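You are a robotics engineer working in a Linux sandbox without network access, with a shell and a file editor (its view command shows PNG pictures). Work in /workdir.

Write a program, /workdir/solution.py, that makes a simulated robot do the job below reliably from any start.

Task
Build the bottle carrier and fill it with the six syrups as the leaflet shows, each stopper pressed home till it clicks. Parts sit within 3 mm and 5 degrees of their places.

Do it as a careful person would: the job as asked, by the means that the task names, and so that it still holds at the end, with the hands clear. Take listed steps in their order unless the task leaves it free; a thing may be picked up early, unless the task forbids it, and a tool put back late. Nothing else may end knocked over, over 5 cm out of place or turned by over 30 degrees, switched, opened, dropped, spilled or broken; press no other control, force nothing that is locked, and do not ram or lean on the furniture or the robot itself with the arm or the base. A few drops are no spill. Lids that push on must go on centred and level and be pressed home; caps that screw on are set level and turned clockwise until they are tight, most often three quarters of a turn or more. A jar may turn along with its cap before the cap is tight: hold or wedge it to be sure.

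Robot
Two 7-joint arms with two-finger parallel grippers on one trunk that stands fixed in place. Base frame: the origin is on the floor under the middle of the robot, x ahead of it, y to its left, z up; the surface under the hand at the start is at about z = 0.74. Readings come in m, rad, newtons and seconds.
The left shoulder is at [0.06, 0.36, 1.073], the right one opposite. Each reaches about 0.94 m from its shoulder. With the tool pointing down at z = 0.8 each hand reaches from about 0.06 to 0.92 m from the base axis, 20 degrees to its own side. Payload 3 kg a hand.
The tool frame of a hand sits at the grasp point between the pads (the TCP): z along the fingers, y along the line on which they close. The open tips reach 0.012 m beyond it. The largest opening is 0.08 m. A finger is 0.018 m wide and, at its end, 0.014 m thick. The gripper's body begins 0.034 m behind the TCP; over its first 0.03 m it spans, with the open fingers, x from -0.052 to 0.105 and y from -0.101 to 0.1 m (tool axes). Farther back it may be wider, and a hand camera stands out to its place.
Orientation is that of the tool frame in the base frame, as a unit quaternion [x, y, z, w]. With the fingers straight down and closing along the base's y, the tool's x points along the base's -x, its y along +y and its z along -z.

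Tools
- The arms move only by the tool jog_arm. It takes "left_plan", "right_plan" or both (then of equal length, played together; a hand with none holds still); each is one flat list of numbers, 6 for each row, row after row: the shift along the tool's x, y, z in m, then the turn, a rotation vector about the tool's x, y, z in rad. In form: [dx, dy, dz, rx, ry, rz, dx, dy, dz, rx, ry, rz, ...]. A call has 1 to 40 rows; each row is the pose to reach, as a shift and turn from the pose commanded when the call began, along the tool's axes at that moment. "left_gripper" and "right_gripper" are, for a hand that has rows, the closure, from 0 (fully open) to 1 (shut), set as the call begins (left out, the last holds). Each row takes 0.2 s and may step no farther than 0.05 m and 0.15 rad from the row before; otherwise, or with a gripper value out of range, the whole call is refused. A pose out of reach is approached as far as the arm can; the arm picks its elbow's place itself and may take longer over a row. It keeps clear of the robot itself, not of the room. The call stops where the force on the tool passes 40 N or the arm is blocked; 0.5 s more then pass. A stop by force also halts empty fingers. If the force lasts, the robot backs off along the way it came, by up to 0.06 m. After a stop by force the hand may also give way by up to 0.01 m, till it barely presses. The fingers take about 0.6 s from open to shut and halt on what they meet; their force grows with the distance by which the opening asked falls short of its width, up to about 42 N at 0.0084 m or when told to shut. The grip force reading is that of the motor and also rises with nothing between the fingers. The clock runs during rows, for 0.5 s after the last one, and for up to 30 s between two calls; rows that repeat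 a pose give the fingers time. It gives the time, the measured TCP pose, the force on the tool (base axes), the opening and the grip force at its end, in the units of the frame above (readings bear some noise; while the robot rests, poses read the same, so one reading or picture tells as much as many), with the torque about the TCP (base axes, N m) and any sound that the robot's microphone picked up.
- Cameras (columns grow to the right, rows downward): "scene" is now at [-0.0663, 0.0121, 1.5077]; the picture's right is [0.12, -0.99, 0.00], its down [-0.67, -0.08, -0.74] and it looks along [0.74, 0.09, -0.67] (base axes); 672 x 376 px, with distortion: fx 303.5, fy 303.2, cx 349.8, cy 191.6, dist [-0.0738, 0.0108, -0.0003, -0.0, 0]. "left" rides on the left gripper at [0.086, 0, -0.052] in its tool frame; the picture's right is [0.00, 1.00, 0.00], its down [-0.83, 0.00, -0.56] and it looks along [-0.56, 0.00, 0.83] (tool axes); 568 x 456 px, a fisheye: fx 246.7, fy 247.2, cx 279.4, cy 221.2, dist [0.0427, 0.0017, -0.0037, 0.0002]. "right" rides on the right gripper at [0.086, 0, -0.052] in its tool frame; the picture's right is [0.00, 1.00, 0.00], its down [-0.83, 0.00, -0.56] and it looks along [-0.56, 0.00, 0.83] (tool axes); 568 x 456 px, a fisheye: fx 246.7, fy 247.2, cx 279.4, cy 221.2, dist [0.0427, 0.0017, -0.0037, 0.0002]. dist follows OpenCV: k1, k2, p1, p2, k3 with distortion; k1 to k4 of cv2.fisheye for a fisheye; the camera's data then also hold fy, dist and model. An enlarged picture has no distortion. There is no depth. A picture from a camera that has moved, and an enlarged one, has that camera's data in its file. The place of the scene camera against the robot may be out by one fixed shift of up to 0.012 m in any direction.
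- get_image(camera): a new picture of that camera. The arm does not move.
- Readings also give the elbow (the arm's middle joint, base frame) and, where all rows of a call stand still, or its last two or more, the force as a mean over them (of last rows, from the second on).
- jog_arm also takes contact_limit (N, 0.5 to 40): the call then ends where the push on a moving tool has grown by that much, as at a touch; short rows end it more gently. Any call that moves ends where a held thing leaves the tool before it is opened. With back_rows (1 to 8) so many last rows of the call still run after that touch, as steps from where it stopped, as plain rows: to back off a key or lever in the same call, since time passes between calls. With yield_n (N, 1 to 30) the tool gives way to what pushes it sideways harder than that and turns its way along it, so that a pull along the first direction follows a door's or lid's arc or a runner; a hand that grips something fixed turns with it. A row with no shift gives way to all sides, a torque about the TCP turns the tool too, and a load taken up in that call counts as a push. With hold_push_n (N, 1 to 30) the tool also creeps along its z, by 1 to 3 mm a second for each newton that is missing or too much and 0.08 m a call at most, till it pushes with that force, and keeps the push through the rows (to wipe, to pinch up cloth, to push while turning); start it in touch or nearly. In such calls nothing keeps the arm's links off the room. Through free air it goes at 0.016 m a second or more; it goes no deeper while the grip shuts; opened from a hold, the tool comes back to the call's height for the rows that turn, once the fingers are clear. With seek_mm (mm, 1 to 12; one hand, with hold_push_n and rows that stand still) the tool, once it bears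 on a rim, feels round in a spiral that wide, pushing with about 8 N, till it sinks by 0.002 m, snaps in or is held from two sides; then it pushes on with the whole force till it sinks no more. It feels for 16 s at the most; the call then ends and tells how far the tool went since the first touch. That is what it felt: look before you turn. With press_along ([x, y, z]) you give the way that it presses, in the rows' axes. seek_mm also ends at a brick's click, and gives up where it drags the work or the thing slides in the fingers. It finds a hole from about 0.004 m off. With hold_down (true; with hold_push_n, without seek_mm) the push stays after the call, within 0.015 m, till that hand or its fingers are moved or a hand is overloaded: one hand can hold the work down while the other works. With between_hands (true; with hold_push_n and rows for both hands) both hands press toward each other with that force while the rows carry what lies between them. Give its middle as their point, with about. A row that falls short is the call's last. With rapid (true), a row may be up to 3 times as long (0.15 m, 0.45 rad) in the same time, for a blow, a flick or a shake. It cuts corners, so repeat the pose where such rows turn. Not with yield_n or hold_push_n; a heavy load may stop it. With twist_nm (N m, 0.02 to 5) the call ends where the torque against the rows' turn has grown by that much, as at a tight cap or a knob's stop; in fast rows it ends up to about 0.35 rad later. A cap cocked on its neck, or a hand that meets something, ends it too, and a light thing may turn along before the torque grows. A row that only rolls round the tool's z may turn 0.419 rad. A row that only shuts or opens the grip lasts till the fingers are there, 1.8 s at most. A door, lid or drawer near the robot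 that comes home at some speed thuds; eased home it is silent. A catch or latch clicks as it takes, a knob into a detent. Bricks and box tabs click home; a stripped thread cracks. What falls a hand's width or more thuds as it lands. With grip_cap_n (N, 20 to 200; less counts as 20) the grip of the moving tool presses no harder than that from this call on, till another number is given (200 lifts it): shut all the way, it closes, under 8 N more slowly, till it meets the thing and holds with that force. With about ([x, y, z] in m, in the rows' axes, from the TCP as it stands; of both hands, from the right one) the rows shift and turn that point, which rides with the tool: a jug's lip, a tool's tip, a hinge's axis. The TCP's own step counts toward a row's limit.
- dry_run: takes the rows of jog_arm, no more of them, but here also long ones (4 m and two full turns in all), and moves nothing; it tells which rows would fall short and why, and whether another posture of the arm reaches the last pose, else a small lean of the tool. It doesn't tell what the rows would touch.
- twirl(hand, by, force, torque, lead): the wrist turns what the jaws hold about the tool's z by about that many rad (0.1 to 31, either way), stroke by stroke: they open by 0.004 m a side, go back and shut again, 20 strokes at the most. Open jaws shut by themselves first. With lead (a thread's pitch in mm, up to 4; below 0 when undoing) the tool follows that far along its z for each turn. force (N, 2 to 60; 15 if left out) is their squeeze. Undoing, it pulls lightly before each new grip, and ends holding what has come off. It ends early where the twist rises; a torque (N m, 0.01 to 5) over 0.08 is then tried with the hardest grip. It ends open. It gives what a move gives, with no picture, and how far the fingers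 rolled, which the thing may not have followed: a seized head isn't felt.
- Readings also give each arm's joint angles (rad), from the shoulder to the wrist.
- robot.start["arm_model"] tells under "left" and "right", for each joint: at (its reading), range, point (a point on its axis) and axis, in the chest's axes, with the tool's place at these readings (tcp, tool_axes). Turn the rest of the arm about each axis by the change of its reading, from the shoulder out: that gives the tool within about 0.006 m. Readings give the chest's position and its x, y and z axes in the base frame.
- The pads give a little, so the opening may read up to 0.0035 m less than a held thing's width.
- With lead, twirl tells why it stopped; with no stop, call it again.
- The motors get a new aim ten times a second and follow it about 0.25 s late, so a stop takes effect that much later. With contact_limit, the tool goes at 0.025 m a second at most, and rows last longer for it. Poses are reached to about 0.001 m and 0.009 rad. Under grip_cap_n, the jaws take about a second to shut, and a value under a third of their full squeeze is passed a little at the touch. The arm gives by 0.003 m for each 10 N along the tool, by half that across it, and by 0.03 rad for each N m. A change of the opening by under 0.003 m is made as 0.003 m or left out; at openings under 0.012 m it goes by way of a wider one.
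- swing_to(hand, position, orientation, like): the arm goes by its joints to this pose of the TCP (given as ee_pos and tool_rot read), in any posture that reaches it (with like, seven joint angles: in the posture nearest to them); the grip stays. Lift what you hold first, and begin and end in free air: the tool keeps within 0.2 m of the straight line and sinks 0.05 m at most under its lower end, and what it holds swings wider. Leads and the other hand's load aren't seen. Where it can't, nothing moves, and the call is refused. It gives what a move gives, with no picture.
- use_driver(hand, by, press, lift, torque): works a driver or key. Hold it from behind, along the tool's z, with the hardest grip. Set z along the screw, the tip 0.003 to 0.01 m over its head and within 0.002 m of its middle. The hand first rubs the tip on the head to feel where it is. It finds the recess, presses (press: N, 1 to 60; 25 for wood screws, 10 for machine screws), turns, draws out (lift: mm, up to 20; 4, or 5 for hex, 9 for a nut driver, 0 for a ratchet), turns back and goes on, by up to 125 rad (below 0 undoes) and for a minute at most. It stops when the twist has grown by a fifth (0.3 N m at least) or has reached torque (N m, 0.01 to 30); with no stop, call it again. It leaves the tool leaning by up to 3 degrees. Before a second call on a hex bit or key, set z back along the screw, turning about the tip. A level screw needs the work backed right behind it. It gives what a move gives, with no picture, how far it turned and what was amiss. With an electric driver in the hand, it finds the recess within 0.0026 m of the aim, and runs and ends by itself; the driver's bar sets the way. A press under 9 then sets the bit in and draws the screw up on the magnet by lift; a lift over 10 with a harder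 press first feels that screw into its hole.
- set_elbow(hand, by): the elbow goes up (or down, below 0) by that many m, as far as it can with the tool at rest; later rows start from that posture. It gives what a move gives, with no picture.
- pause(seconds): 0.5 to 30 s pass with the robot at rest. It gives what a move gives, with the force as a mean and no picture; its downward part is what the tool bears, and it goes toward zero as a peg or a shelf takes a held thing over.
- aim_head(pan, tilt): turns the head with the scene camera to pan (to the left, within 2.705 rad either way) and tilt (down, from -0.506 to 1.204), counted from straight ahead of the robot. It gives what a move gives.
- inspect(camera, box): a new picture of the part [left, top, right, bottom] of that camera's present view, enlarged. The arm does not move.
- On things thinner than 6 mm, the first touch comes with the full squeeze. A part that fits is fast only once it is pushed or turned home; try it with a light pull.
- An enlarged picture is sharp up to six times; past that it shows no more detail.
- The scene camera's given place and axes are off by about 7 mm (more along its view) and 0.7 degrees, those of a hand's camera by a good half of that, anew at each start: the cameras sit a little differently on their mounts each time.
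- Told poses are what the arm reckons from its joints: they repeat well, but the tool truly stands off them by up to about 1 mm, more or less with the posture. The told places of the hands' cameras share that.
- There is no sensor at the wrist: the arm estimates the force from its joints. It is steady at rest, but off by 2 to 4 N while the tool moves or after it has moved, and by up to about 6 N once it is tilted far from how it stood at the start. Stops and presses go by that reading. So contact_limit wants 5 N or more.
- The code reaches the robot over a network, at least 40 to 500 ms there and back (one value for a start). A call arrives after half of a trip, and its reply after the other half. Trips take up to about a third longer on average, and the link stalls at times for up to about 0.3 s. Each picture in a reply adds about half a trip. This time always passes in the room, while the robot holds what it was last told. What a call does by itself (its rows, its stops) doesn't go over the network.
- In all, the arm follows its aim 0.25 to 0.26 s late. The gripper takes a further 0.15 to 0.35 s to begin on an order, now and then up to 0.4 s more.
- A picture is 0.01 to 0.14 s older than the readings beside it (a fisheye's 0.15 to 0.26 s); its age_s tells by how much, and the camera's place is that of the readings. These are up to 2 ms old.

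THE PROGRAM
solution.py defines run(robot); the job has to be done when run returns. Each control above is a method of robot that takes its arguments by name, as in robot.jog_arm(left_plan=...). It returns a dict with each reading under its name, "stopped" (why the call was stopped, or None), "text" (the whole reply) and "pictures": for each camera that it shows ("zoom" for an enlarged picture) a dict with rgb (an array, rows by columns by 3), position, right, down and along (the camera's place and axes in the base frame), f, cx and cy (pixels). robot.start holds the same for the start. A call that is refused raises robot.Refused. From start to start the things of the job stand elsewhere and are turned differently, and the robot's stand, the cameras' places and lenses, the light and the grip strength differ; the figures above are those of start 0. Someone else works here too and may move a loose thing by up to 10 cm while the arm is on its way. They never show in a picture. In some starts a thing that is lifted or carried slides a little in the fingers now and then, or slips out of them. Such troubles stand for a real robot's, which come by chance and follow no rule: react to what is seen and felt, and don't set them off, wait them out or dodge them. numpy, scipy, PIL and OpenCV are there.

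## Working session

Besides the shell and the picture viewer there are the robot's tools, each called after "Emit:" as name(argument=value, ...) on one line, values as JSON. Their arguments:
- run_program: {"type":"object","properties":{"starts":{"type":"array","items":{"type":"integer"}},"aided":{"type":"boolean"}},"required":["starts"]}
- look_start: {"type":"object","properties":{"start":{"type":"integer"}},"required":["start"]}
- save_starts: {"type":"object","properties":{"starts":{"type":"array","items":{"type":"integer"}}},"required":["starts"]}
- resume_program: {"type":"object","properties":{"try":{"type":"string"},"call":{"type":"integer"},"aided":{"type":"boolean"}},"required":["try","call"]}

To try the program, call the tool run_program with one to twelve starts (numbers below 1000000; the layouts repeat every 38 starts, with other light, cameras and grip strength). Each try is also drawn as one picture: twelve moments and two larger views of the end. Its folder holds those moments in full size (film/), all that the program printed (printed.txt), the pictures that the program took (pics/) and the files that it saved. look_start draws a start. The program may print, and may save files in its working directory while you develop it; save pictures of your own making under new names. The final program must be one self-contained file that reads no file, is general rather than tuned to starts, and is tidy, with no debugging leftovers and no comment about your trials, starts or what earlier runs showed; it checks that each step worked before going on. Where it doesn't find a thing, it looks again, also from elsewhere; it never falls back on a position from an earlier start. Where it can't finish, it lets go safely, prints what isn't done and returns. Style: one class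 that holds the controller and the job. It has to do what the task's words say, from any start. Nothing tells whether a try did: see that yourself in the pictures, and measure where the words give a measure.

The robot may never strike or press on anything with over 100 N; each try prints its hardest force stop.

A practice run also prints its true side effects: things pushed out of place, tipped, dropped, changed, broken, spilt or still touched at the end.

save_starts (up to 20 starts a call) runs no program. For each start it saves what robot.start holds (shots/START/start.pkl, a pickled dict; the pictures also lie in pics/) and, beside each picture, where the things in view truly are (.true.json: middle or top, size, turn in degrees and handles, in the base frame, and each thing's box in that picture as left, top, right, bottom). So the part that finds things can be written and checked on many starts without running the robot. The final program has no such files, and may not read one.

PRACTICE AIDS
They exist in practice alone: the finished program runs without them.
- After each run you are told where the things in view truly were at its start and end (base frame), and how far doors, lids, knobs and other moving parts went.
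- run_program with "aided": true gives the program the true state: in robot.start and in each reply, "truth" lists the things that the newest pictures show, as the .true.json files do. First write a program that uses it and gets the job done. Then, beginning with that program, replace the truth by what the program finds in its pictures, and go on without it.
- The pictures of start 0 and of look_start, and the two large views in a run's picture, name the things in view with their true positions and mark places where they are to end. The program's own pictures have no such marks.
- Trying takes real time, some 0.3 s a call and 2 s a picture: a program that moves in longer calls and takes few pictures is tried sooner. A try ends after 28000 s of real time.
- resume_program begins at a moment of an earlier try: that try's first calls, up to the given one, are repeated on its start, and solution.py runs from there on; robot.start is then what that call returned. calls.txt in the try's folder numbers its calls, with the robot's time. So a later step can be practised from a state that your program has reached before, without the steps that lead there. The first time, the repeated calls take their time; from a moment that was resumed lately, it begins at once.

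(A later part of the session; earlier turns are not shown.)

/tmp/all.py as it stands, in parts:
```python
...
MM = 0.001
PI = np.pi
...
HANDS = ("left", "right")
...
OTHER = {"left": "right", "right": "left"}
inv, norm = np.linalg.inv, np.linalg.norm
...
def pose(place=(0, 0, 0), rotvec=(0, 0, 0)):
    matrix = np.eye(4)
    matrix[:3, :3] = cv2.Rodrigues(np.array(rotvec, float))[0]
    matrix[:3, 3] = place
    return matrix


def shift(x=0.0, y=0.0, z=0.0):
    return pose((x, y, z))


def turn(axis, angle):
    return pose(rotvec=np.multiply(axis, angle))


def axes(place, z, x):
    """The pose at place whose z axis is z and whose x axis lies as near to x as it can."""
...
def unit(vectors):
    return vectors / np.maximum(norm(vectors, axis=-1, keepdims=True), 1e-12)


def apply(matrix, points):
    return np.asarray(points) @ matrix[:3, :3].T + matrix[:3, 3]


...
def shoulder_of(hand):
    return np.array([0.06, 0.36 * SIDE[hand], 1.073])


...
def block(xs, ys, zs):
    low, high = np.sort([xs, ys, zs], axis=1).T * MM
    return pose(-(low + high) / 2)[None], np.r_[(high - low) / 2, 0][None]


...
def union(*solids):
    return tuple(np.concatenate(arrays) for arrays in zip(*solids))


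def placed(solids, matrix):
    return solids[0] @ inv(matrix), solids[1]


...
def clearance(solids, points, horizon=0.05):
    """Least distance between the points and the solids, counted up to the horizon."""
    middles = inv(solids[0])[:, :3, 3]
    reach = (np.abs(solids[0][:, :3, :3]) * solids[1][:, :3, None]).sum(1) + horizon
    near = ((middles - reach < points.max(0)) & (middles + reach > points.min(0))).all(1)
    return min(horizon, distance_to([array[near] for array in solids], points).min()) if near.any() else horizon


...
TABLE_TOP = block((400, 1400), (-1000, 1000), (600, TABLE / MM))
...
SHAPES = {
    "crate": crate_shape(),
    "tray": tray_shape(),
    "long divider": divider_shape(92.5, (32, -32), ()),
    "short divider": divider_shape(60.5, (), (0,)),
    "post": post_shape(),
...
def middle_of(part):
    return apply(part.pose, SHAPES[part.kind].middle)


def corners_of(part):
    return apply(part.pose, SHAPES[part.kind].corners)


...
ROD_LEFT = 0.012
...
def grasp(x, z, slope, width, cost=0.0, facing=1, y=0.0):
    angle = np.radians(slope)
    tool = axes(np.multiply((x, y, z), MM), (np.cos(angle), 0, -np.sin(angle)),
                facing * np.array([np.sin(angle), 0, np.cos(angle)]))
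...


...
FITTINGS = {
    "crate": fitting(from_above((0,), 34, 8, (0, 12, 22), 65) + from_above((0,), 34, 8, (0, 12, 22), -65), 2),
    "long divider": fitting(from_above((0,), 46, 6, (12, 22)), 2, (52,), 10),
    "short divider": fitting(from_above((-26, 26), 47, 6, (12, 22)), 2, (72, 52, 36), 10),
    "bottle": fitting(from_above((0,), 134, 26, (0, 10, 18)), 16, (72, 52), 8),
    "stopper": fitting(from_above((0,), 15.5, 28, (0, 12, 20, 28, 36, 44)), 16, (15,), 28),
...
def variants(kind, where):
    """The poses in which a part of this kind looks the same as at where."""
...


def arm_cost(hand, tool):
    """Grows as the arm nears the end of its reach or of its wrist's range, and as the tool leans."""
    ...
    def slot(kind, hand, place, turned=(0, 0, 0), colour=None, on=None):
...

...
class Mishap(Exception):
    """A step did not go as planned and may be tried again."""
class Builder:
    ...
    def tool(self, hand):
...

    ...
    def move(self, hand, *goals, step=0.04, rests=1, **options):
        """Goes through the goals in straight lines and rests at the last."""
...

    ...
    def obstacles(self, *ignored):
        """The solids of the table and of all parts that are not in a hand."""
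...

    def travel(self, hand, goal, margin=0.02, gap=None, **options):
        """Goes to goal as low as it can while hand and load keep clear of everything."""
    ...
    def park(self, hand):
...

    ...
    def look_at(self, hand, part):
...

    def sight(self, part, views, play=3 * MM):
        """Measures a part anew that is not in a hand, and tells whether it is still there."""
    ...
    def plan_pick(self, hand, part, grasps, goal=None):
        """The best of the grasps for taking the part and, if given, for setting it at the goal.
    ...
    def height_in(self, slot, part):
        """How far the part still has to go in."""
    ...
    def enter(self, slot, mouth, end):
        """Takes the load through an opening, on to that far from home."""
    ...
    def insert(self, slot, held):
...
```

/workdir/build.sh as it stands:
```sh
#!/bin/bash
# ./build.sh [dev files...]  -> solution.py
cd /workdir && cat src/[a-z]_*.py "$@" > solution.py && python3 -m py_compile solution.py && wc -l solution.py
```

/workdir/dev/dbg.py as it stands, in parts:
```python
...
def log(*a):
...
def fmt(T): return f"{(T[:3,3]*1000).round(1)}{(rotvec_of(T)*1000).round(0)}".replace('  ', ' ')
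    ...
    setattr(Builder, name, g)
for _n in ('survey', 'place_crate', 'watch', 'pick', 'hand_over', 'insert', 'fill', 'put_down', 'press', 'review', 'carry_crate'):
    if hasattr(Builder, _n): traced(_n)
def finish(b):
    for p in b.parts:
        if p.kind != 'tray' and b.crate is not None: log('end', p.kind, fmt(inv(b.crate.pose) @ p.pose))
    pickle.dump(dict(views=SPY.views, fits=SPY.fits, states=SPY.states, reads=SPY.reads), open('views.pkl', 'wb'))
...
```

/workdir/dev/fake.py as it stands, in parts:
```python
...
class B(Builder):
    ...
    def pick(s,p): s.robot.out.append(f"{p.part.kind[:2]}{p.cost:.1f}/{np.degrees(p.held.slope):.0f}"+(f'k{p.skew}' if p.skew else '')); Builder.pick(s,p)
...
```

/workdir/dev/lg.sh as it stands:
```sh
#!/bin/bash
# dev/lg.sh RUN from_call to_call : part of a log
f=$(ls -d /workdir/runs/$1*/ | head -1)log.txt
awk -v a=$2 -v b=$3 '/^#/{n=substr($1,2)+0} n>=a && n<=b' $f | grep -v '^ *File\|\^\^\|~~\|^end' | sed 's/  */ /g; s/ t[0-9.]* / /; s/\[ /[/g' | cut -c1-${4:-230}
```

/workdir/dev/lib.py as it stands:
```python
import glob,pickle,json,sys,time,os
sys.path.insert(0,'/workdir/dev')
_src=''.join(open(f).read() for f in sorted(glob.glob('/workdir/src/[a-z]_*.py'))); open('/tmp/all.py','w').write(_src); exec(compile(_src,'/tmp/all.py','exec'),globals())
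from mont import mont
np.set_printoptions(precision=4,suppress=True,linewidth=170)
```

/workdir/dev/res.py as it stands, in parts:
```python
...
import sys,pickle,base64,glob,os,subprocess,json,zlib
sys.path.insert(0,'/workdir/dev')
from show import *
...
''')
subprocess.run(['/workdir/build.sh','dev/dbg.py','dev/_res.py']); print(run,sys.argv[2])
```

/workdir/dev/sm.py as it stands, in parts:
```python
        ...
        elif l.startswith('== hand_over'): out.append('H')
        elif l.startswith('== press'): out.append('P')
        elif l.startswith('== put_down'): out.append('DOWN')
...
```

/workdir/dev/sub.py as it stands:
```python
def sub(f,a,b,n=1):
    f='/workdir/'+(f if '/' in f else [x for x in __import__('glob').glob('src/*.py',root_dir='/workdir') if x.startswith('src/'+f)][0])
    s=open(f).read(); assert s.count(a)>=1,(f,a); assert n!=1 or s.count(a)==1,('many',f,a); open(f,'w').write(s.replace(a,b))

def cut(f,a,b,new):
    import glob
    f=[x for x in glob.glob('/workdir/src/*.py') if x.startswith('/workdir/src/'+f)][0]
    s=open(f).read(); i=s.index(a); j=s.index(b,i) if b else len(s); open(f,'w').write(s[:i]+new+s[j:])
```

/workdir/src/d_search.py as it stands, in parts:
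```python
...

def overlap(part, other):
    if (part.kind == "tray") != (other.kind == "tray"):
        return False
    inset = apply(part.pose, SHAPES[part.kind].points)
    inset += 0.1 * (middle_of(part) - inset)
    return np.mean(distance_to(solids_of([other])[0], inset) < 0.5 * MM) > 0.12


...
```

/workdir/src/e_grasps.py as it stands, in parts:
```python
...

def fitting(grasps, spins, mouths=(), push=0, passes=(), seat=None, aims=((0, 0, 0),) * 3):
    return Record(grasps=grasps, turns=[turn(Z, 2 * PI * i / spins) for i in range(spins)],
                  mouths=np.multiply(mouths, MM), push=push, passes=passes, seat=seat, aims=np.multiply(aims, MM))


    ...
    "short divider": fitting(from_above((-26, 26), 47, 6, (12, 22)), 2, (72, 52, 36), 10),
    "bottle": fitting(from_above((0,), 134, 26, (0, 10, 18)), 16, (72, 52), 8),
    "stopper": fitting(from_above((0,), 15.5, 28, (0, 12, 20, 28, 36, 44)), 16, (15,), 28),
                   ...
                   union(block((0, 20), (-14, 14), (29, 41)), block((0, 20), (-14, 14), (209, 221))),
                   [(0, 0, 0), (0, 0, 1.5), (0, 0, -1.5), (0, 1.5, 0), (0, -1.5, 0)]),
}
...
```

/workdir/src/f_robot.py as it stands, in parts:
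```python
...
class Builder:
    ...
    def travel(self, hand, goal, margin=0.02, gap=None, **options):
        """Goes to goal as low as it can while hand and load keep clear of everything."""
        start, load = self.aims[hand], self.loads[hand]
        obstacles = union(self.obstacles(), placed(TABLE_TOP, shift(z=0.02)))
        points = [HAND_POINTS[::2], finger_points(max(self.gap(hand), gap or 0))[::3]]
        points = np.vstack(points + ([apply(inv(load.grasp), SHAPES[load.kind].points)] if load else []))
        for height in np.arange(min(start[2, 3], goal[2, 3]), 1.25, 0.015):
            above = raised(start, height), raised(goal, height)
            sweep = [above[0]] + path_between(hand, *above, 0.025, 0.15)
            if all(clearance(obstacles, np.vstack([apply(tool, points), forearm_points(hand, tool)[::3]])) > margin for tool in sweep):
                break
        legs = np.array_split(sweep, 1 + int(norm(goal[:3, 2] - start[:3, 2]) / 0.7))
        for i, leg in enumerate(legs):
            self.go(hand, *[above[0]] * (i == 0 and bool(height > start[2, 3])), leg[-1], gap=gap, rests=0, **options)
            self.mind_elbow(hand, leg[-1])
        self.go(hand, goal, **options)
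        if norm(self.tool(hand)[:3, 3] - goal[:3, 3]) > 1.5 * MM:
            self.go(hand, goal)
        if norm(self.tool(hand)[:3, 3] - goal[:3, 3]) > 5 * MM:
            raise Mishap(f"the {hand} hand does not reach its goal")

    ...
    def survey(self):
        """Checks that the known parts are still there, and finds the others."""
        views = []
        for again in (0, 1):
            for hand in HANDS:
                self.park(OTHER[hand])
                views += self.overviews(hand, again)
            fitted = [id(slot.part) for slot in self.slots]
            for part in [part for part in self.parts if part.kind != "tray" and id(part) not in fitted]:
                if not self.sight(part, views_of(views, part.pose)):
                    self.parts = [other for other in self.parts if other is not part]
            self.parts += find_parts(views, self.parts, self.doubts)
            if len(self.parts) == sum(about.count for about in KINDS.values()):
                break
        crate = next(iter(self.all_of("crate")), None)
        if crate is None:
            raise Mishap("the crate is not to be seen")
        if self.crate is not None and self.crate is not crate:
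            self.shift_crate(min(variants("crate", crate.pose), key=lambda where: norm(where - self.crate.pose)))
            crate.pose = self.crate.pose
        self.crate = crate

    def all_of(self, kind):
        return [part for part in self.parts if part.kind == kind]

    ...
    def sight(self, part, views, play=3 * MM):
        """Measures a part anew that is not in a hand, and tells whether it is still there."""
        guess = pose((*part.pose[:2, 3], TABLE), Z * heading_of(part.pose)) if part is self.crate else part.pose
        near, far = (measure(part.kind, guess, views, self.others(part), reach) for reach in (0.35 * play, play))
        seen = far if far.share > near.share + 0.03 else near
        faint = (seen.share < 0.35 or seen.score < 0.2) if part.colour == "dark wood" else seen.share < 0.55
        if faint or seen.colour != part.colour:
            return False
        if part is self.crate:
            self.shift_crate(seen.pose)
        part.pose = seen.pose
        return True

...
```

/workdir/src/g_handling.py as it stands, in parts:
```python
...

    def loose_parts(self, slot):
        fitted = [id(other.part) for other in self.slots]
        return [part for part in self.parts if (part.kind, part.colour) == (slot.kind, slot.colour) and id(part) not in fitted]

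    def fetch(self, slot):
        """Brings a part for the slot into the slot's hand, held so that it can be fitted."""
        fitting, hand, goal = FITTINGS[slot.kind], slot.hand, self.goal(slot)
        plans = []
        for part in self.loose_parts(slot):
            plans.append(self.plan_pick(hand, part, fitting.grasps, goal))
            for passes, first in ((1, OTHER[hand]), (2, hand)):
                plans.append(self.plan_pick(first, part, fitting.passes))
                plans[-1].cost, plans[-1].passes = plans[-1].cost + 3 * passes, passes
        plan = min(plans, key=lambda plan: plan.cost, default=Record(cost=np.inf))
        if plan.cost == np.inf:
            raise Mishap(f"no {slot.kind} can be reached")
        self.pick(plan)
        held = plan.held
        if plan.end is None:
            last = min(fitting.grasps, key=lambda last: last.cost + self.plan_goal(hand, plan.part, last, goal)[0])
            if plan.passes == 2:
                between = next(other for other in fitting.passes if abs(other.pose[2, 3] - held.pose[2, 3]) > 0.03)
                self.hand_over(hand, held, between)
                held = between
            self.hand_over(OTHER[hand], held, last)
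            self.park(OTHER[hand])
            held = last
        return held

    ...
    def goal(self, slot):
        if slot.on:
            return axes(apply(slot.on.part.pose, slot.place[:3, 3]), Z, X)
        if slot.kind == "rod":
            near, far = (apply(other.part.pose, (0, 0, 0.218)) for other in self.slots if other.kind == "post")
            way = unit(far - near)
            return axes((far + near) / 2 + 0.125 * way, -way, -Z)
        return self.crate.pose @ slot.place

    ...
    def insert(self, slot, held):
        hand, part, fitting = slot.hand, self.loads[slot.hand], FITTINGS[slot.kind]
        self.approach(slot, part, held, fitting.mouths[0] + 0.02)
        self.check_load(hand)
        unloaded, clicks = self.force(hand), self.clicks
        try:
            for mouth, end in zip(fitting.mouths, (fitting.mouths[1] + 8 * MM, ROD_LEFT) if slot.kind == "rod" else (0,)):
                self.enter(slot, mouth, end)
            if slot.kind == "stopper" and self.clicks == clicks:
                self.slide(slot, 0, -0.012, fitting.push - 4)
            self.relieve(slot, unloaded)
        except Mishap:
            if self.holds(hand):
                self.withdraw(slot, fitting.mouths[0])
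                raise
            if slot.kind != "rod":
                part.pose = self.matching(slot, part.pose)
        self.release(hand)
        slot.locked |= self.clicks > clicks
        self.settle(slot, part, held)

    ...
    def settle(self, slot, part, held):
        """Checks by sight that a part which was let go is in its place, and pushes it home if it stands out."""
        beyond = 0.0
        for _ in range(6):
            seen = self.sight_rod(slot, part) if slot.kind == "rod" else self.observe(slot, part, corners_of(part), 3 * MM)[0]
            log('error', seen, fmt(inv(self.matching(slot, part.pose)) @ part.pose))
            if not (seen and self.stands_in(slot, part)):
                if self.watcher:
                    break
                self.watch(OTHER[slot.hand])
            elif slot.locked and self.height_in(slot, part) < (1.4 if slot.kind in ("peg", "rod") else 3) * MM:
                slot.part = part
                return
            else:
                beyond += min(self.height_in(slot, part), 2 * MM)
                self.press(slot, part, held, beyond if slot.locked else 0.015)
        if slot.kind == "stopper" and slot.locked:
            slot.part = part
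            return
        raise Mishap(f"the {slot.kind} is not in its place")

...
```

```bash
cd /workdir && cat > /tmp/e.py <<'E'
import sys; sys.path.insert(0,'/workdir/dev')
from sub import sub,cut
sub('f','''        faint = (seen.share < 0.35 or seen.score < 0.2) if part.colour == "dark wood" else seen.share < 0.55
        if faint or seen.colour != part.colour:
            return False
''','''        least = 0.55 if part.colour != "dark wood" else 0.35 if seen.score > 0.2 else 0.7
        if seen.share < least or seen.colour != part.colour:
            return False
''')
sub('g','''            way = unit(far - near)
            return axes((far + near) / 2 + 0.125 * way, -way, -Z)
''','''            way, middle = unit(far - near), (far + near) / 2
            return axes(middle + (0.125 + 0.7 * (self.crate.pose[:3, 3] - middle)[:2] @ way[:2]) * way, -way, -Z)
''')
sub('g','''            elif slot.locked and self.height_in(slot, part) < (1.4 if slot.kind in ("peg", "rod") else 3) * MM:''',
'''            elif slot.locked and self.height_in(slot, part) < {"peg": 1.4, "rod": 0.8}.get(slot.kind, 3) * MM:''')
sub('g','''    def loose_parts(self, slot):''','''    def drag_clear(self, part):
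        """Drags a post sideways under the finger tips, to where the fingers will fit round it."""
        hand = min(HANDS, key=lambda hand: norm(middle_of(part) - shoulder_of(hand)))
        around, flat = self.obstacles(part), max(variants("post", part.pose), key=lambda where: -where[2, 0])
        for way in np.outer((0.025, -0.025), np.cross(flat[:3, 2], Z)):
            there = Record(kind="post", pose=pose(way) @ flat)
            if clearance(around, apply(shift(z=0.003) @ there.pose, SHAPES["post"].points)) > 0:
                on_top = min((flat @ grasp(-18, 120, 0, 0, facing=facing).pose for facing in (1, -1)),
                             key=lambda tool: arm_cost(hand, tool))
                self.park(OTHER[hand])
                self.travel(hand, shift(z=0.02) @ on_top, gap=0.02)
                self.move(hand, on_top, step=0.004, contact_limit=6)
                self.move(hand, pose(way) @ self.aims[hand], step=0.003, hold_push_n=5)
                self.move(hand, shift(z=0.05) @ self.tool(hand))
                part.pose = there.pose
                log('dragged', self.sight(part, [self.look_at(hand, part)], 0.012), fmt(inv(flat) @ part.pose))
                return

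    def loose_parts(self, slot):''')
E
python3 /tmp/e.py && python3 dev/res.py 019_start10 488 "b.drag_clear(b.loose_parts([s for s in b.slots if not s.part][0])[0]); b.go_on()"
```

```text
1621 solution.py
019_start10 488
```

Emit:
resume_program(try="019_start10", call=488)

```text
start 10: the program ran to its end; ended at 1190 s after 166 calls; force stops 0; side effects: none; picture: runs/020_start10/film.png
truly, at the start (base frame, m): carrier crate middle [0.771, 0.056, 0.77], turned 112.0 degrees; handle post middle [0.82, -0.28, 0.762], turned 0.0 degrees; locking peg middle [0.66, -0.265, 0.761], turned -90.0 degrees; short divider middle [0.712, -0.137, 0.78], turned 0.0 degrees; handle post middle [0.711, -0.441, 0.746], turned 175.0 degrees; locking peg middle [0.66, -0.35, 0.761], turned -90.0 degrees; short divider middle [0.868, -0.137, 0.78], turned 0.0 degrees; long divider middle [0.82, -0.177, 0.78], turned 0.0 degrees; handle rod middle [0.82, -0.218, 0.764], turned 0.0 degrees; raspberry syrup bottle middle [0.654, 0.462, 0.826], turned -86.0 degrees; raspberry syrup bottle middle [0.834, 0.475, 0.826], turned -86.0 degrees; quince syrup bottle middle [0.744, 0.469, 0.826], turned -86.0 degrees; quince syrup bottle middle [0.751, 0.374, 0.826], turned -86.0 degrees; mint syrup bottle middle [0.841, 0.38, 0.826], turned -86.0 degrees; mint syrup bottle middle [0.661, 0.368, 0.826], turned -86.0 degrees; cork stopper middle [0.661, 0.292, 0.758], turned -86.0 degrees
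truly, at the end (base frame, m): carrier crate middle [0.691, 0.059, 0.77], turned 90.0 degrees; handle post middle [0.692, -0.045, 0.868], turned -90.0 degrees; locking peg middle [0.692, 0.181, 0.778], turned 90.0 degrees; short divider middle [0.692, 0.09, 0.784], turned 0.0 degrees; handle post middle [0.692, 0.162, 0.868], turned 90.0 degrees; locking peg middle [0.691, -0.064, 0.778], turned -90.0 degrees; short divider middle [0.691, 0.026, 0.784], turned 0.0 degrees; long divider middle [0.692, 0.059, 0.784], turned 90.0 degrees; handle rod middle [0.692, 0.058, 0.965], turned 90.0 degrees; raspberry syrup bottle middle [0.724, 0.122, 0.83], turned -153.0 degrees; raspberry syrup bottle middle [0.659, 0.122, 0.83], turned -153.0 degrees; quince syrup bottle middle [0.723, 0.058, 0.83], turned -153.0 degrees; quince syrup bottle middle [0.66, 0.057, 0.83], turned -131.0 degrees; mint syrup bottle middle [0.662, -0.007, 0.83], turned -132.0 degrees; mint syrup bottle middle [0.724, -0.006, 0.83], turned -85.0 degrees; cork stopper middle [0.724, -0.006, 0.913], turned -131.0 degrees
```

```bash
cd /workdir; dev/lg.sh 020_start10 488 512 190; grep -h 'dragged\|^error\|^end \(post\|rod\)\|Trouble' runs/020_start10/log.txt; python3 dev/sm.py 20
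```

```text
#489 r n14 [0.7013 -0.2607 0.9947] F[-1.2 1.2 -1.7] g19.7/0.0 {'g': 0.75}
#490 r set_elbow -0.040 -> swivel 41 [0.7011, -0.2608, 0.995] q[-0.965, 0.785, 1.183, 1.822, -0.136, 0.918, 0.981] 
#491 r n13 [0.71 -0.4402 0.9948] F[-0.5 0.8 -0.7] g19.7/0.1 {'g': 0.75}
#492 r set_elbow -0.022 -> swivel 42 [0.7099, -0.4403, 0.9943] q[-1.058, 0.782, 1.194, 1.688, -0.768, 1.223, 0.419] 
#493 r n7 [0.709 -0.4402 0.7843] F[-0.8 -0.4 1.3] g19.7/0.0 
#494 r n6 [0.7091 -0.4402 0.7652] F[0.1 0.6 -0.2] g19.7/0.1 {'cl': 6}
#495 r n10 [0.7082 -0.4636 0.7645] F[-2.2 2.3 5.6] g19.5/0.1 {'hold_push_n': 5}
#496 r n3 [0.7074 -0.464 0.8113] F[-0.8 1.1 0.9] g19.7/0.1 
 fit0 post 0.89 d[2.4 1.6 -0.8][-8. -8. 0.]
dragged True [-0.8 23.2 -2.3][-0. 8. 7.]
== fill @497 post
== pick @497 right post cost 3.40 slope 0 [-6.8 0. 120. ] [0.71 -0.46 0.75 -0.01 -0. -0.1 ] stretch 0.581
#498 r n1 [0.7099 -0.4642 0.8011] F[-1.6 0.6 -1.3] g69.8/0.0 {'g': 0.12}
#499 r n2 [0.7096 -0.4631 0.8022] F[-2.4 0.9 -1.3] g69.8/0.1 
 fit2 post 0.93 d[-0. 0.1 -0.4][2. 0. 1.]
#501 r n1 [0.7096 -0.4631 0.7818] F[-0.5 0.6 1.6] g59.8/0.1 {'g': 0.25}
#502 r n9 [0.7098 -0.4638 0.753] F[-0.6 0.1 0.9] g59.8/0.6 {'cl': 8}
#503 r n5 [0.7097 -0.4638 0.7529] F[-0.9 1.3 -0.5] g49.2/43.9 {'g': 1.0}
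#504 r n5 [0.7099 -0.4637 0.7721] F[-0.1 -0.6 -1.4] g49.2/43.8 
== hand_over @504 right 
#505 r n16 [0.6959 -0.3125 0.8992] F[1.2 -2.2 -2.9] g49.2/44.1 
#506 r set_elbow 0.053 -> swivel 42 [0.6954, -0.3125, 0.8983] q[-0.981, 0.909, 1.044, 1.859, -0.086, 0.82, 0.77] 
#507 r n14 [0.6824 -0.1626 0.9804] F[2.2 -1.7 -3.8] g49.2/43.9 
#508 r set_elbow 0.059 -> swivel 45 [0.6817, -0.1621, 0.9803] q[-0.867, 0.925, 1.089, 1.881, 0.815, 0.909, 0.981] 
#509 r n2 [0.6817 -0.1623 0.9802] F[1.8 -0.4 -5.0] g49.2/44.5 
 fit4 post in hand 0.93 d[0.3 -0. -0.3][2. -1. 1.]
#511 l n14 [0.601 0.2021 1.0801] F[-1.7 0.2 0.2] g70.3/0.1 {'g': 0.12}
#512 l n14 [0.6821 -0.0773 1.0626] F[-1.7 -0.1 1.3] g70.3/0.1 {'g': 0.12}
dragged True [-0.8 23.2 -2.3][-0. 8. 7.]
error True [ 0.1 0.2 -1. ][ 2. 2. -2.]
error True [-0.3 -0.3 0.2][ 1. -4. 0.]
error True [-0.5 -0.3 0.3][-0. -1. -0.]
error True [ 0.1 -0. 11.6][-1. -1. -0.]
error True [ 0.2 -0.  0.9][ 0. -0. 0.]
error True [ 0.1 -0.1 0.3][ 0. -0. 0.]
end post [101.6 -1.5  6.9][  3.  -7. 3141.]
end post [-103.  -0.2  7.3][ 8. -15. -8.]
end rod [123.9 -2.4 224.7][-2218.   3. 2222.]
020_start10 | po@497 H | pe@538 H | pe@584 | ro@608 e[0.1,-0,11.6,-1,-1,-0] P P
```

```bash
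cd /workdir && for s in 0 3 10 15; do echo "== $s"; awk '/^== fill/{k=$4} /^error/ && k=="bottle"' runs/019_start$s/log.txt | tr '\n' ' '; echo; grep '^end bottle' runs/019_start$s/log.txt | cut -d']' -f1 | tr '\n' ' '; echo; done; dev/lg.sh 019_start10 176 197 170;  dev/lg.sh 019_start15 147 173 170
```

```text
== 0
error True [-0.4 0.2 0.2][ 1. 0. -0.] error True [-0.8 -0.2 0.2][-0. 0. 0.] error True [ 0. -0.8 0.2][-3. 2. 0.] error True [-0.1 -0.2 0.2][ 0. -1. 0.] error True [-0.2 0.1 0.3][ 2. -1. 0.] error True [ 0.4 0.3 -0.1][ 0. -3. 0.] 
end bottle [-64.5 30.7  8.7 end bottle [ -0.3 -32.3  8.5 end bottle [-63.1 -32.8  8.9 end bottle [ 64.2 -33.1  8.4 end bottle [64.5 31.3 8.1 end bottle [ 0.3 31.6 8.7 
== 3
error True [0.8 0.3 0.1][-0. -2. -0.] error True [ 0.2 -0.5 0. ][-0. -1. -0.] error True [-0.5 0.7 0.1][ 1. 1. -0.] error True [-0.1 -0.2 0.1][-0. -0. -0.] error True [ 0.4 -0.2 -0.1][ 1. -2. 0.] error True [-0.3 -1.5 -0.2][-0. -2. -0.] 
end bottle [63.8 33.4 8.  end bottle [-63.4 -32.1  8.2 end bottle [-0.2 29.8 7.9 end bottle [-63.7 29.9  8.2 end bottle [ -1. -32.4  8.3 end bottle [ 64. -32.6  7.8 
== 10
error True [0.2 0.3 0.5][-1. 0. 0.] error True [1.5 1.3 0.6][-1. -0. -0.] error True [-0.1 0.3 -0. ][-1. 2. 0.] error True [-1. -0.2 0.2][ 1. 1. -0.] error True [ 0.3 0.5 -0.1][ 1. -2. 0.] error True [ 0.4 -0.2 -0.1][ 1. -2. 0.] 
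end bottle [-64.7 -32.5  7.9 end bottle [ -0.2 -31.7  8.  end bottle [-65.5 29.3  8.3 end bottle [ 65.1 -31.8 10.2 end bottle [63.3 32.7 7.7 end bottle [-1.4 31.2 8.1 
== 15
error True [0. 2.2 0.2][-1. -1. -0.] error True [-1.3 -0.7 0.3][-1. 1. 0.] error True [-0.2 -0.1 0.3][ 0. -1. 0.] error True [-0. -0.  0.3][ 1. -1. 0.] error True [-0.3 -0.  0.1][-0. 2. 0.] error True [ 0. -0.1 0. ][ 1. 0. -0.] 
end bottle [-64.6 30.9  7.6 end bottle [ 64.2 -32.4  8.4 end bottle [-64.5 -30.4  8.5 end bottle [64.1 31.7 8.3 end bottle [-0. 29.6 8.5 end bottle [ -0.9 -32.3  8.3 
#177 l n12 [0.8389 0.3799 0.945] F[-0.9 -0.1 0.1] g46.3/0.0 {'g': 0.43}
#178 l n2 [0.8391 0.38 0.9406] F[-0.8 0.2 -0.2] g46.3/0.1 
 fit79 bottle 0.84 d[1.5 -0.2 0.8][2. -2. 0.]
#180 l n1 [0.8412 0.3797 0.9219] F[0.2 -0.2 1.0] g36.3/0.0 {'g': 0.55}
#181 l n9 [0.8412 0.3801 0.8918] F[0.0 -1.1 0.6] g36.3/0.1 {'cl': 8}
#182 l n5 [0.8411 0.3796 0.8921] F[-0.4 1.0 0.4] g25.6/44.0 {'g': 1.0}
#183 l n5 [0.8407 0.3802 0.9115] F[-0.4 -0.3 -3.8] g25.6/44.1 
== insert @183 bottle 
#184 l n20 [0.6607 -0.006 1.0321] F[0.5 1.5 -4.8] g25.6/43.7 
#185 l n3 [0.6597 -0.0065 0.9879] F[0.8 0.4 -4.3] g25.6/43.7 
 fit81 crate 0.88 d[0.2 -0.8 -0.1][-0. -0. -0.]
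 fit83 bottle in hand 0.91 d[-0. -0. 0.1][0. 2. -0.]
#188 l n6 [0.6595 -0.0073 0.9711] F[0.1 0.7 -3.6] g25.6/44.0 {'cl': 7}
 fit84 crate 0.88 d[0.1 0.5 -0.1][0. -0. 2.]
 fit86 bottle in hand 0.86 d[-0.1 -0. 0.1][-0. 1. 0.]
#191 l n1 [0.6606 -0.0076 0.9706] F[-0.4 1.0 -4.2] g25.6/43.9 
#192 l n40 [0.6606 -0.0073 0.8961] F[-1.2 -0.7 -2.7] g25.6/44.3 {'cl': 7}
#193 l n3 [0.6606 -0.0073 0.8961] F[-0.8 -0.9 -0.6] g25.6/43.9 {'cl': 7}
#194 l n5 [0.6604 -0.0072 0.894] F[0.1 0.7 0.0] g35.6/0.1 {'g': 0.55}
#195 l n4 [0.6586 -0.0013 0.9286] F[-0.2 -1.4 -1.2] g35.6/0.0 
 fit87 crate 0.90 d[-0.2 -0.1 0.1][0. -1. -1.]
 fit89 bottle 0.86 d[0.4 0.2 -0. ][-2. 2. -0.]
error True [1.5 1.3 0.6][-1. -0. -0.]
== fill @197 bottle
== pick @197 left bottle cost 0.00 slope 90 [0. 0. 146.] [0.74 0.47 0.89 0. 0. 0. ] stretch 0.605
#148 r n15 [0.5235 -0.4783 1.1024] F[-1.0 -0.6 -0.9] g16.0/0.1 
#149 r set_elbow 0.038 -> swivel 46 [0.5234, -0.4791, 1.1025] q[-1.995, 0.735, 1.984, 2.196, -0.682, 1.358, 0.281] 
#150 r n2 [0.5205 -0.4796 1.0997] F[-0.1 -1.5 -0.1] g16.0/0.0 
#151 l n7 [0.6138 0.3338 0.94] F[1.5 0.9 -0.6] g45.6/0.1 {'g': 0.43}
#152 l set_elbow -0.048 -> swivel 42 [0.6138, 0.3343, 0.9405] q[-1.222, 0.749, 1.375, 2.129, -0.885, 1.042, -0.154] 
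#153 l n2 [0.6138 0.333 0.9405] F[0.6 1.0 -0.7] g45.6/0.0 
 fit67 bottle 0.92 d[0. 0.2 -0.2][2. -0. 0.]
#155 l n1 [0.6137 0.3338 0.9205] F[0.7 0.6 0.0] g35.8/0.1 {'g': 0.55}
#156 l n9 [0.6136 0.3335 0.8911] F[1.0 -0.1 0.6] g35.8/0.0 {'cl': 8}
#157 l n5 [0.6137 0.3335 0.8912] F[1.4 0.1 0.7] g25.5/41.8 {'g': 1.0}
#158 l n5 [0.6133 0.3336 0.9105] F[0.4 0.3 -5.2] g25.5/41.4 
== insert @158 bottle 
#159 l n16 [0.6694 -0.0369 0.988] F[-0.5 -0.8 -5.4] g25.5/42.0 
#160 l n2 [0.6697 -0.0379 0.9875] F[-0.6 0.0 -5.2] g25.5/41.7 
 fit69 crate 0.95 d[-1.6 0.3 0.2][0. -0. -5.]
 fit71 bottle in hand 0.88 d[-0.1 -0. 0.8][-3. -1. -0.]
#163 l n6 [0.668 -0.0386 0.9712] F[0.5 0.1 -3.5] g25.5/41.8 {'cl': 7}
 fit72 crate 0.93 d[-0.1 -0.2 -0.2][0. -0. 0.]
 fit74 bottle in hand 0.87 d[-0. -0. 0.][0. 0. 0.]
#166 l n1 [0.6674 -0.0377 0.9707] F[0.4 -0.3 -3.9] g25.5/41.8 
#167 l n40 [0.6672 -0.0382 0.895] F[-0.1 0.8 -1.2] g25.5/42.0 {'cl': 7}
#168 l n3 [0.6671 -0.0382 0.895] F[-0.6 0.7 3.0] g25.5/42.1 {'cl': 7}
#169 l n1 [0.6672 -0.038 0.895] F[0.2 0.4 -0.9] g25.5/41.9 
#170 l n5 [0.6671 -0.0381 0.8949] F[-0.1 0.4 0.8] g35.3/0.2 {'g': 0.56}
#171 l n4 [0.6672 -0.0382 0.9303] F[0.2 0.4 -2.4] g35.3/0.1 
 fit75 crate 0.94 d[0.3 0.8 0.6][1. -0. 4.]
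 fit77 bottle 0.87 d[-0.2 0. 0.5][1. -2. -0.]
error True [0. 2.2 0.2][-1. -1. -0.]
== fill @173 bottle
== pick @173 left bottle cost 0.02 slope 90 [0. 0. 146.] [0.79 0.34 0.89 -0.01 -0. -0.79] stretch 0.645
```

```bash
cd /workdir && ls runs | tr '\n' ' '; grep -l 'left the tool' runs/*/log.txt; grep -h -B6 -A3 'left the tool' runs/*/log.txt | cut -c1-260 | head -40; grep -c . runs/019_start0/calls.txt; head -12 runs/019_start0/calls.txt | cut -c1-200
```

```text
002_start0 003_start0 003_start1 003_start2 003_start6 004_start1 005_start1 006_start1 006_start16 007_start1 008_start1 009_start0 009_start10 009_start15 009_start19 009_start2 009_start3 009_start6 009_start8 010_start0 011_start0 012_start0 013_start0 014_start0 014_start2 014_start6 015_start0 015_start6 016_start6 017_start6 018_start6 019_start0 019_start10 019_start15 019_start3 020_start10 runs/015_start6/log.txt
#99 t177.5 r n5 [0.6899 -0.1198 0.8263] F[1.0 1.2 -3.3] g6.0/32.8 
== insert @99 short divider 
== watch @99 left
#100 t180.9 l n14 [0.5643 0.2898 1.0726] F[1.2 0.4 -0.6] g79.8/0.1 {'g': 0.0}
#101 t182.1 l set_elbow 0.052 -> swivel 42 [0.564, 0.2897, 1.073] q[-1.728, 0.716, 1.895, 2.346, -0.515, 0.864, -0.602] 
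#102 t183.2 l n2 [0.5643 0.2897 1.0731] F[0.7 -0.7 0.5] g79.8/0.1 
#103 t184.4 r n11 [0.6892 -0.1203 0.8965] F[-1.7 0.5 -2.2] g0.0/25.4  stopped in row 3 (right hand): the held thing left the tool
!! Trouble: the right hand was stopped: stopped in row 3 (right hand): the held thing left the tool; the commanded pose is now the measured one.
#104 t185.2 l n1 [0.5643 0.2901 1.0801] F[1.7 -1.1 0.0] g79.8/0.1 
#105 t186.9 r n5 [0.6887 -0.1208 1.0803] F[-1.1 0.6 -1.1] g0.0/25.8 
== survey @105
837
1 0.1 s inspect
2 0.3 s inspect
3 0.5 s inspect
4 0.7 s inspect
5 1.6 s jog_arm
6 3.8 s jog_arm
7 4.5 s jog_arm
8 9.3 s swing_to
9 10.4 s jog_arm
10 16.2 s jog_arm
11 18.0 s jog_arm
12 18.8 s jog_arm
```

```bash
cd /workdir && cat > /tmp/e.py <<'E'
import sys; sys.path.insert(0,'/workdir/dev')
from sub import sub,cut
cut('g','    def drag_clear(self, part):','    def loose_parts(self, slot):','''    def drag_clear(self, post):
        """Drags a post sideways under the finger tips, to where the fingers will fit round it."""
        hand = min(HANDS, key=lambda hand: norm(middle_of(post) - shoulder_of(hand)))
        around, start = self.obstacles(post), min(variants("post", post.pose), key=lambda where: where[2, 0])
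        on_top = min((start @ grasp(-18, 120, 0, 0, facing=facing).pose for facing in (1, -1)),
                     key=lambda tool: arm_cost(hand, tool))
        for way in np.outer((0.025, -0.025, 0.05, -0.05), np.cross(start[:3, 2], Z)):
            post.pose = pose(way) @ start
            if (clearance(around, apply(shift(z=0.003) @ post.pose, SHAPES["post"].points)) > 0
                    and self.plan_pick(hand, post, FITTINGS["post"].passes).cost < np.inf):
                self.park(OTHER[hand])
                self.travel(hand, shift(z=0.02) @ on_top, gap=0.02)
                self.move(hand, on_top, step=0.004, contact_limit=6)
                self.move(hand, pose(way) @ self.aims[hand], step=0.003, hold_push_n=5)
                self.move(hand, shift(z=0.05) @ self.tool(hand))
                return
        post.pose = start

''')
cut('g','    def fetch(self, slot):','        self.pick(plan)\n        held = plan.held','''    def plan_fetch(self, slot):
        """The best way to pick up a part for the slot, with the number of times it has to change hands."""
        fitting, plans = FITTINGS[slot.kind], [Record(cost=np.inf)]
        for part in self.loose_parts(slot):
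            plans.append(self.plan_pick(slot.hand, part, fitting.grasps, self.goal(slot)))
            for passes, first in ((1, OTHER[slot.hand]), (2, slot.hand)):
                plans.append(self.plan_pick(first, part, fitting.passes))
                plans[-1].cost, plans[-1].passes = plans[-1].cost + 3 * passes, passes
        return min(plans, key=lambda plan: plan.cost)

    def fetch(self, slot):
        """Brings a part for the slot into the slot's hand, held so that it can be fitted."""
        fitting, hand, goal, plan = FITTINGS[slot.kind], slot.hand, self.goal(slot), self.plan_fetch(slot)
        for post in self.loose_parts(slot) if slot.kind == "post" else ():
            if plan.cost == np.inf:
                self.drag_clear(post)
                plan = self.plan_fetch(slot)
        if plan.cost == np.inf:
            raise Mishap(f"no {slot.kind} can be reached")
''')
sub('g','''            for mouth, end in zip(fitting.mouths, (fitting.mouths[1] + 8 * MM, ROD_LEFT) if slot.kind == "rod" else (0,)):
                self.enter(slot, mouth, end)
''','''            for mouth, end in fitting.stages:
                self.enter(slot, mouth, end)
''')
sub('e','''def fitting(grasps, spins, mouths=(), push=0, passes=(), seat=None, aims=((0, 0, 0),) * 3):
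    return Record(grasps=grasps, turns=[turn(Z, 2 * PI * i / spins) for i in range(spins)],
                  mouths=np.multiply(mouths, MM), push=push, passes=passes, seat=seat, aims=np.multiply(aims, MM))
''','''def fitting(grasps, spins, mouths=(0,), push=0, passes=(), seat=None, aims=((0, 0, 0),) * 3, stages=None):
    return Record(grasps=grasps, turns=[turn(Z, 2 * PI * i / spins) for i in range(spins)],
                  mouths=np.multiply(mouths, MM), push=push, passes=passes, seat=seat, aims=np.multiply(aims, MM),
                  stages=np.multiply(stages or [(mouths[0], 0)], MM))
''')
sub('e','''16, (72, 52), 8),''','''16, (72, 52), 8, stages=[(72, 5), (0, 0)]),''')
sub('e','''(0, 1.5, 0), (0, -1.5, 0)]),''','''(0, 1.5, 0), (0, -1.5, 0)], [(235, 35), (27, ROD_LEFT / MM)]),''')
sub('f','''        obstacles = union(self.obstacles(), placed(TABLE_TOP, shift(z=0.02)))
''','''        obstacles = union(self.obstacles(), placed(TABLE_TOP, shift(z=0.02)))
        if norm((goal - start)[:2, 3]) > 0.03:
            obstacles = union(obstacles, *(surroundings(part) for part in self.unfitted() if part is not load))
''')
sub('f','''    def all_of(self, kind):''','''    def unfitted(self):
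        fixed = [id(slot.part) for slot in self.slots] + [id(load) for load in self.loads.values()]
        return [part for part in self.parts if part.kind != "tray" and id(part) not in fixed]

    def all_of(self, kind):''')
sub('f','''surroundings(part) for part in self.unfitted() if part is not load)''','''surroundings(part) for part in self.unfitted())''')
sub('f','''            fitted = [id(slot.part) for slot in self.slots]
            for part in [part for part in self.parts if part.kind != "tray" and id(part) not in fitted]:
''','''            for part in self.unfitted():
''')
sub('g','''        fitted = [id(other.part) for other in self.slots]
        return [part for part in self.parts if (part.kind, part.colour) == (slot.kind, slot.colour) and id(part) not in fitted]
''','''        return [part for part in self.unfitted() if (part.kind, part.colour) == (slot.kind, slot.colour)]
''')
sub('d','''def overlap(part, other):''','''def surroundings(part):
    """The room in which a loose part may be by now, if someone has moved it."""
    corners = corners_of(part) / MM
    return block(*np.transpose([corners.min(0) - (100, 100, 0), corners.max(0) + (100, 100, 0)]))


def overlap(part, other):''')
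sub('dev/dbg.py','''def finish(b):
''','''def verdict(b):
    T = b.robot.get_image(camera='scene').get('truth')
    if not T: return
    T = T['things'] if isinstance(T, dict) else T
    c = next(t for t in T if 'crate' in t['name']); C = pose(np.array(c['centre']) - Z * .03, Z * np.radians(c['yaw']))
    if C[1, 0] < 0: C = C @ turn(Z, PI)
    out = []
    for t in T:
        S = [s for s in b.slots if s.kind in t['name'] and not s.on and (s.kind != 'bottle' or s.colour in t['name'])]
        if S:
            e = min((apply(inv(C), t['centre']) - apply(s.place, SHAPES[s.kind].middle) for s in S), key=norm) * 1000
            out.append(f"{S[0].kind[:2]}{norm(e):.1f}" + (str(e.round(1)) if norm(e) > 1.9 else ''))
    log('TRUE', *out)
def finish(b):
    try: verdict(b)
    except Exception: log(traceback.format_exc())
''')
sub('dev/dbg.py',"'review', 'carry_crate')","'review', 'carry_crate', 'drag_clear')")
sub('dev/sm.py',"        elif l.startswith('== press')","        elif l.startswith('TRUE'): out.append('\\n    '+l.strip())\n        elif l.startswith('== drag'): out.append('DRAG')\n        elif l.startswith('== press')")
E
python3 /tmp/e.py && ./build.sh dev/dbg.py && cd dev && time python3 fake.py 0 2 3 6 8 10 15 19
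```

```text
1642 solution.py
0 cr0.0/90 lo0.7/78 sh0.6/78 sh0.8/68 bo0.0/90 bo0.1/90 bo0.0/90 bo0.0/90 bo0.0/90 bo0.3/80 st0.0/90 st0.0/90 st0.0/90 st0.0/90 st0.3/78 st1.0/62 po1.2/14 po3.1/0 pe3.2/0 pe1.9/27 ro0.0/16 866s/397/e40/18s
     q2:18@post16 fore:42@stopper14 hand:6@peg18 sw-:-5@post16 sw+:-86@post16
2 cr0.0/90 lo0.5/78 sh0.4/78 sh0.6/78 bo0.0/90 bo0.1/90 bo0.0/90 bo0.0/90 bo0.0/90 bo0.3/80 st0.0/90 st0.0/90 st0.0/90 st0.0/90 st0.3/78 st1.0/62 po6.0/0 po3.3/0 pe3.1/0 pe1.9/27 ro0.0/16 925s/429/e46/19s
     q2:22@post16 fore:42@stopper14 hand:5@peg18 sw-:-7@post15 sw+:-83@post16
3 cr0.0/90 lo0.4/78 sh0.4/78 sh0.4/78 bo0.0/90 bo0.1/90 bo0.0/90 bo0.0/90 bo0.0/90 bo0.3/80 st0.0/90 st0.0/90 st0.0/90 st0.0/90 st0.3/78 st1.1/62 po1.6/20 po3.0/0 pe3.3/0 pe1.9/27 ro0.0/16 871s/399/e42/19s
     q2:19@post16 fore:46@stopper11 hand:6@peg18 sw-:-7@post16 sw+:-85@post16
6 cr0.0/90 lo0.7/78 sh0.4/78 sh1.2/68 bo0.3/80 bo0.5/80 bo0.0/90 bo0.0/90 bo0.0/90 bo0.5/80 st0.3/78 st0.0/90 st0.0/90 st0.3/78 st0.8/70 st1.9/54 po6.3/-12 po5.4/-12k-0.1 pe3.1/0 pe1.9/27 ro0.2/16 929s/427/e44/19s
     fore:42@stopper12 hand:6@peg18 sw-:-19@long divider0 sw+:-77@post16
8 cr0.0/90 lo0.4/78 sh0.4/78 sh0.4/78 bo0.0/90 bo0.2/90 bo0.0/90 bo0.0/90 bo0.0/90 bo0.3/80 st0.0/90 st0.0/90 st0.0/90 st0.0/90 st0.3/78 st1.1/62 po1.3/14 po3.0/0 pe3.1/0 pe1.9/27 ro0.0/16 858s/395/e40/18s
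     q2:22@post16 fore:54@stopper14 hand:5@peg18 sw-:-4@post16 sw+:-83@post16
10 cr0.0/90 lo0.6/78 sh0.4/78 sh1.1/68 bo0.3/80 bo0.5/80 bo0.0/90 bo0.0/90 bo0.0/90 bo0.4/80 st0.3/78 st0.0/90 st0.3/78 st0.3/78 st0.9/62 st2.2/54 po6.3/-12 po4.4/0 pe3.3/0 pe1.9/27 ro0.0/16 902s/416/e35/18s
     q2:21@stopper14 fore:54@stopper12 hand:6@peg18 sw-:2@post15 sw+:-74@post15
15 cr0.1/90 lo0.4/78 sh0.4/78 sh0.4/78 bo0.0/90 bo0.0/90 bo0.0/90 bo0.0/90 bo0.0/90 bo0.0/90 st0.0/90 st0.0/90 st0.0/90 st0.0/90 st0.3/78 st1.1/62 po6.0/0 po3.5/0 pe3.2/0 pe1.9/27 ro0.0/16 909s/424/e42/18s
     q2:21@post16 fore:63@stopper12 hand:6@peg18 sw-:-17@post15 sw+:-84@post16
19 cr0.0/90 lo0.4/78 sh0.4/78 sh0.5/78 bo0.0/90 bo0.1/90 bo0.0/90 bo0.0/90 bo0.0/90 bo0.3/80 st0.0/90 st0.0/90 st0.0/90 st0.0/90 st0.3/78 st0.9/62 po6.0/0 po3.2/0 pe3.3/0 pe2.0/27 ro0.0/16 924s/428/e46/19s
     fore:39@stopper14 hand:7@peg18 sw-:-7@post15 sw+:-78@post16
real	2m28.182s
user	2m27.764s
sys	0m0.388s
```

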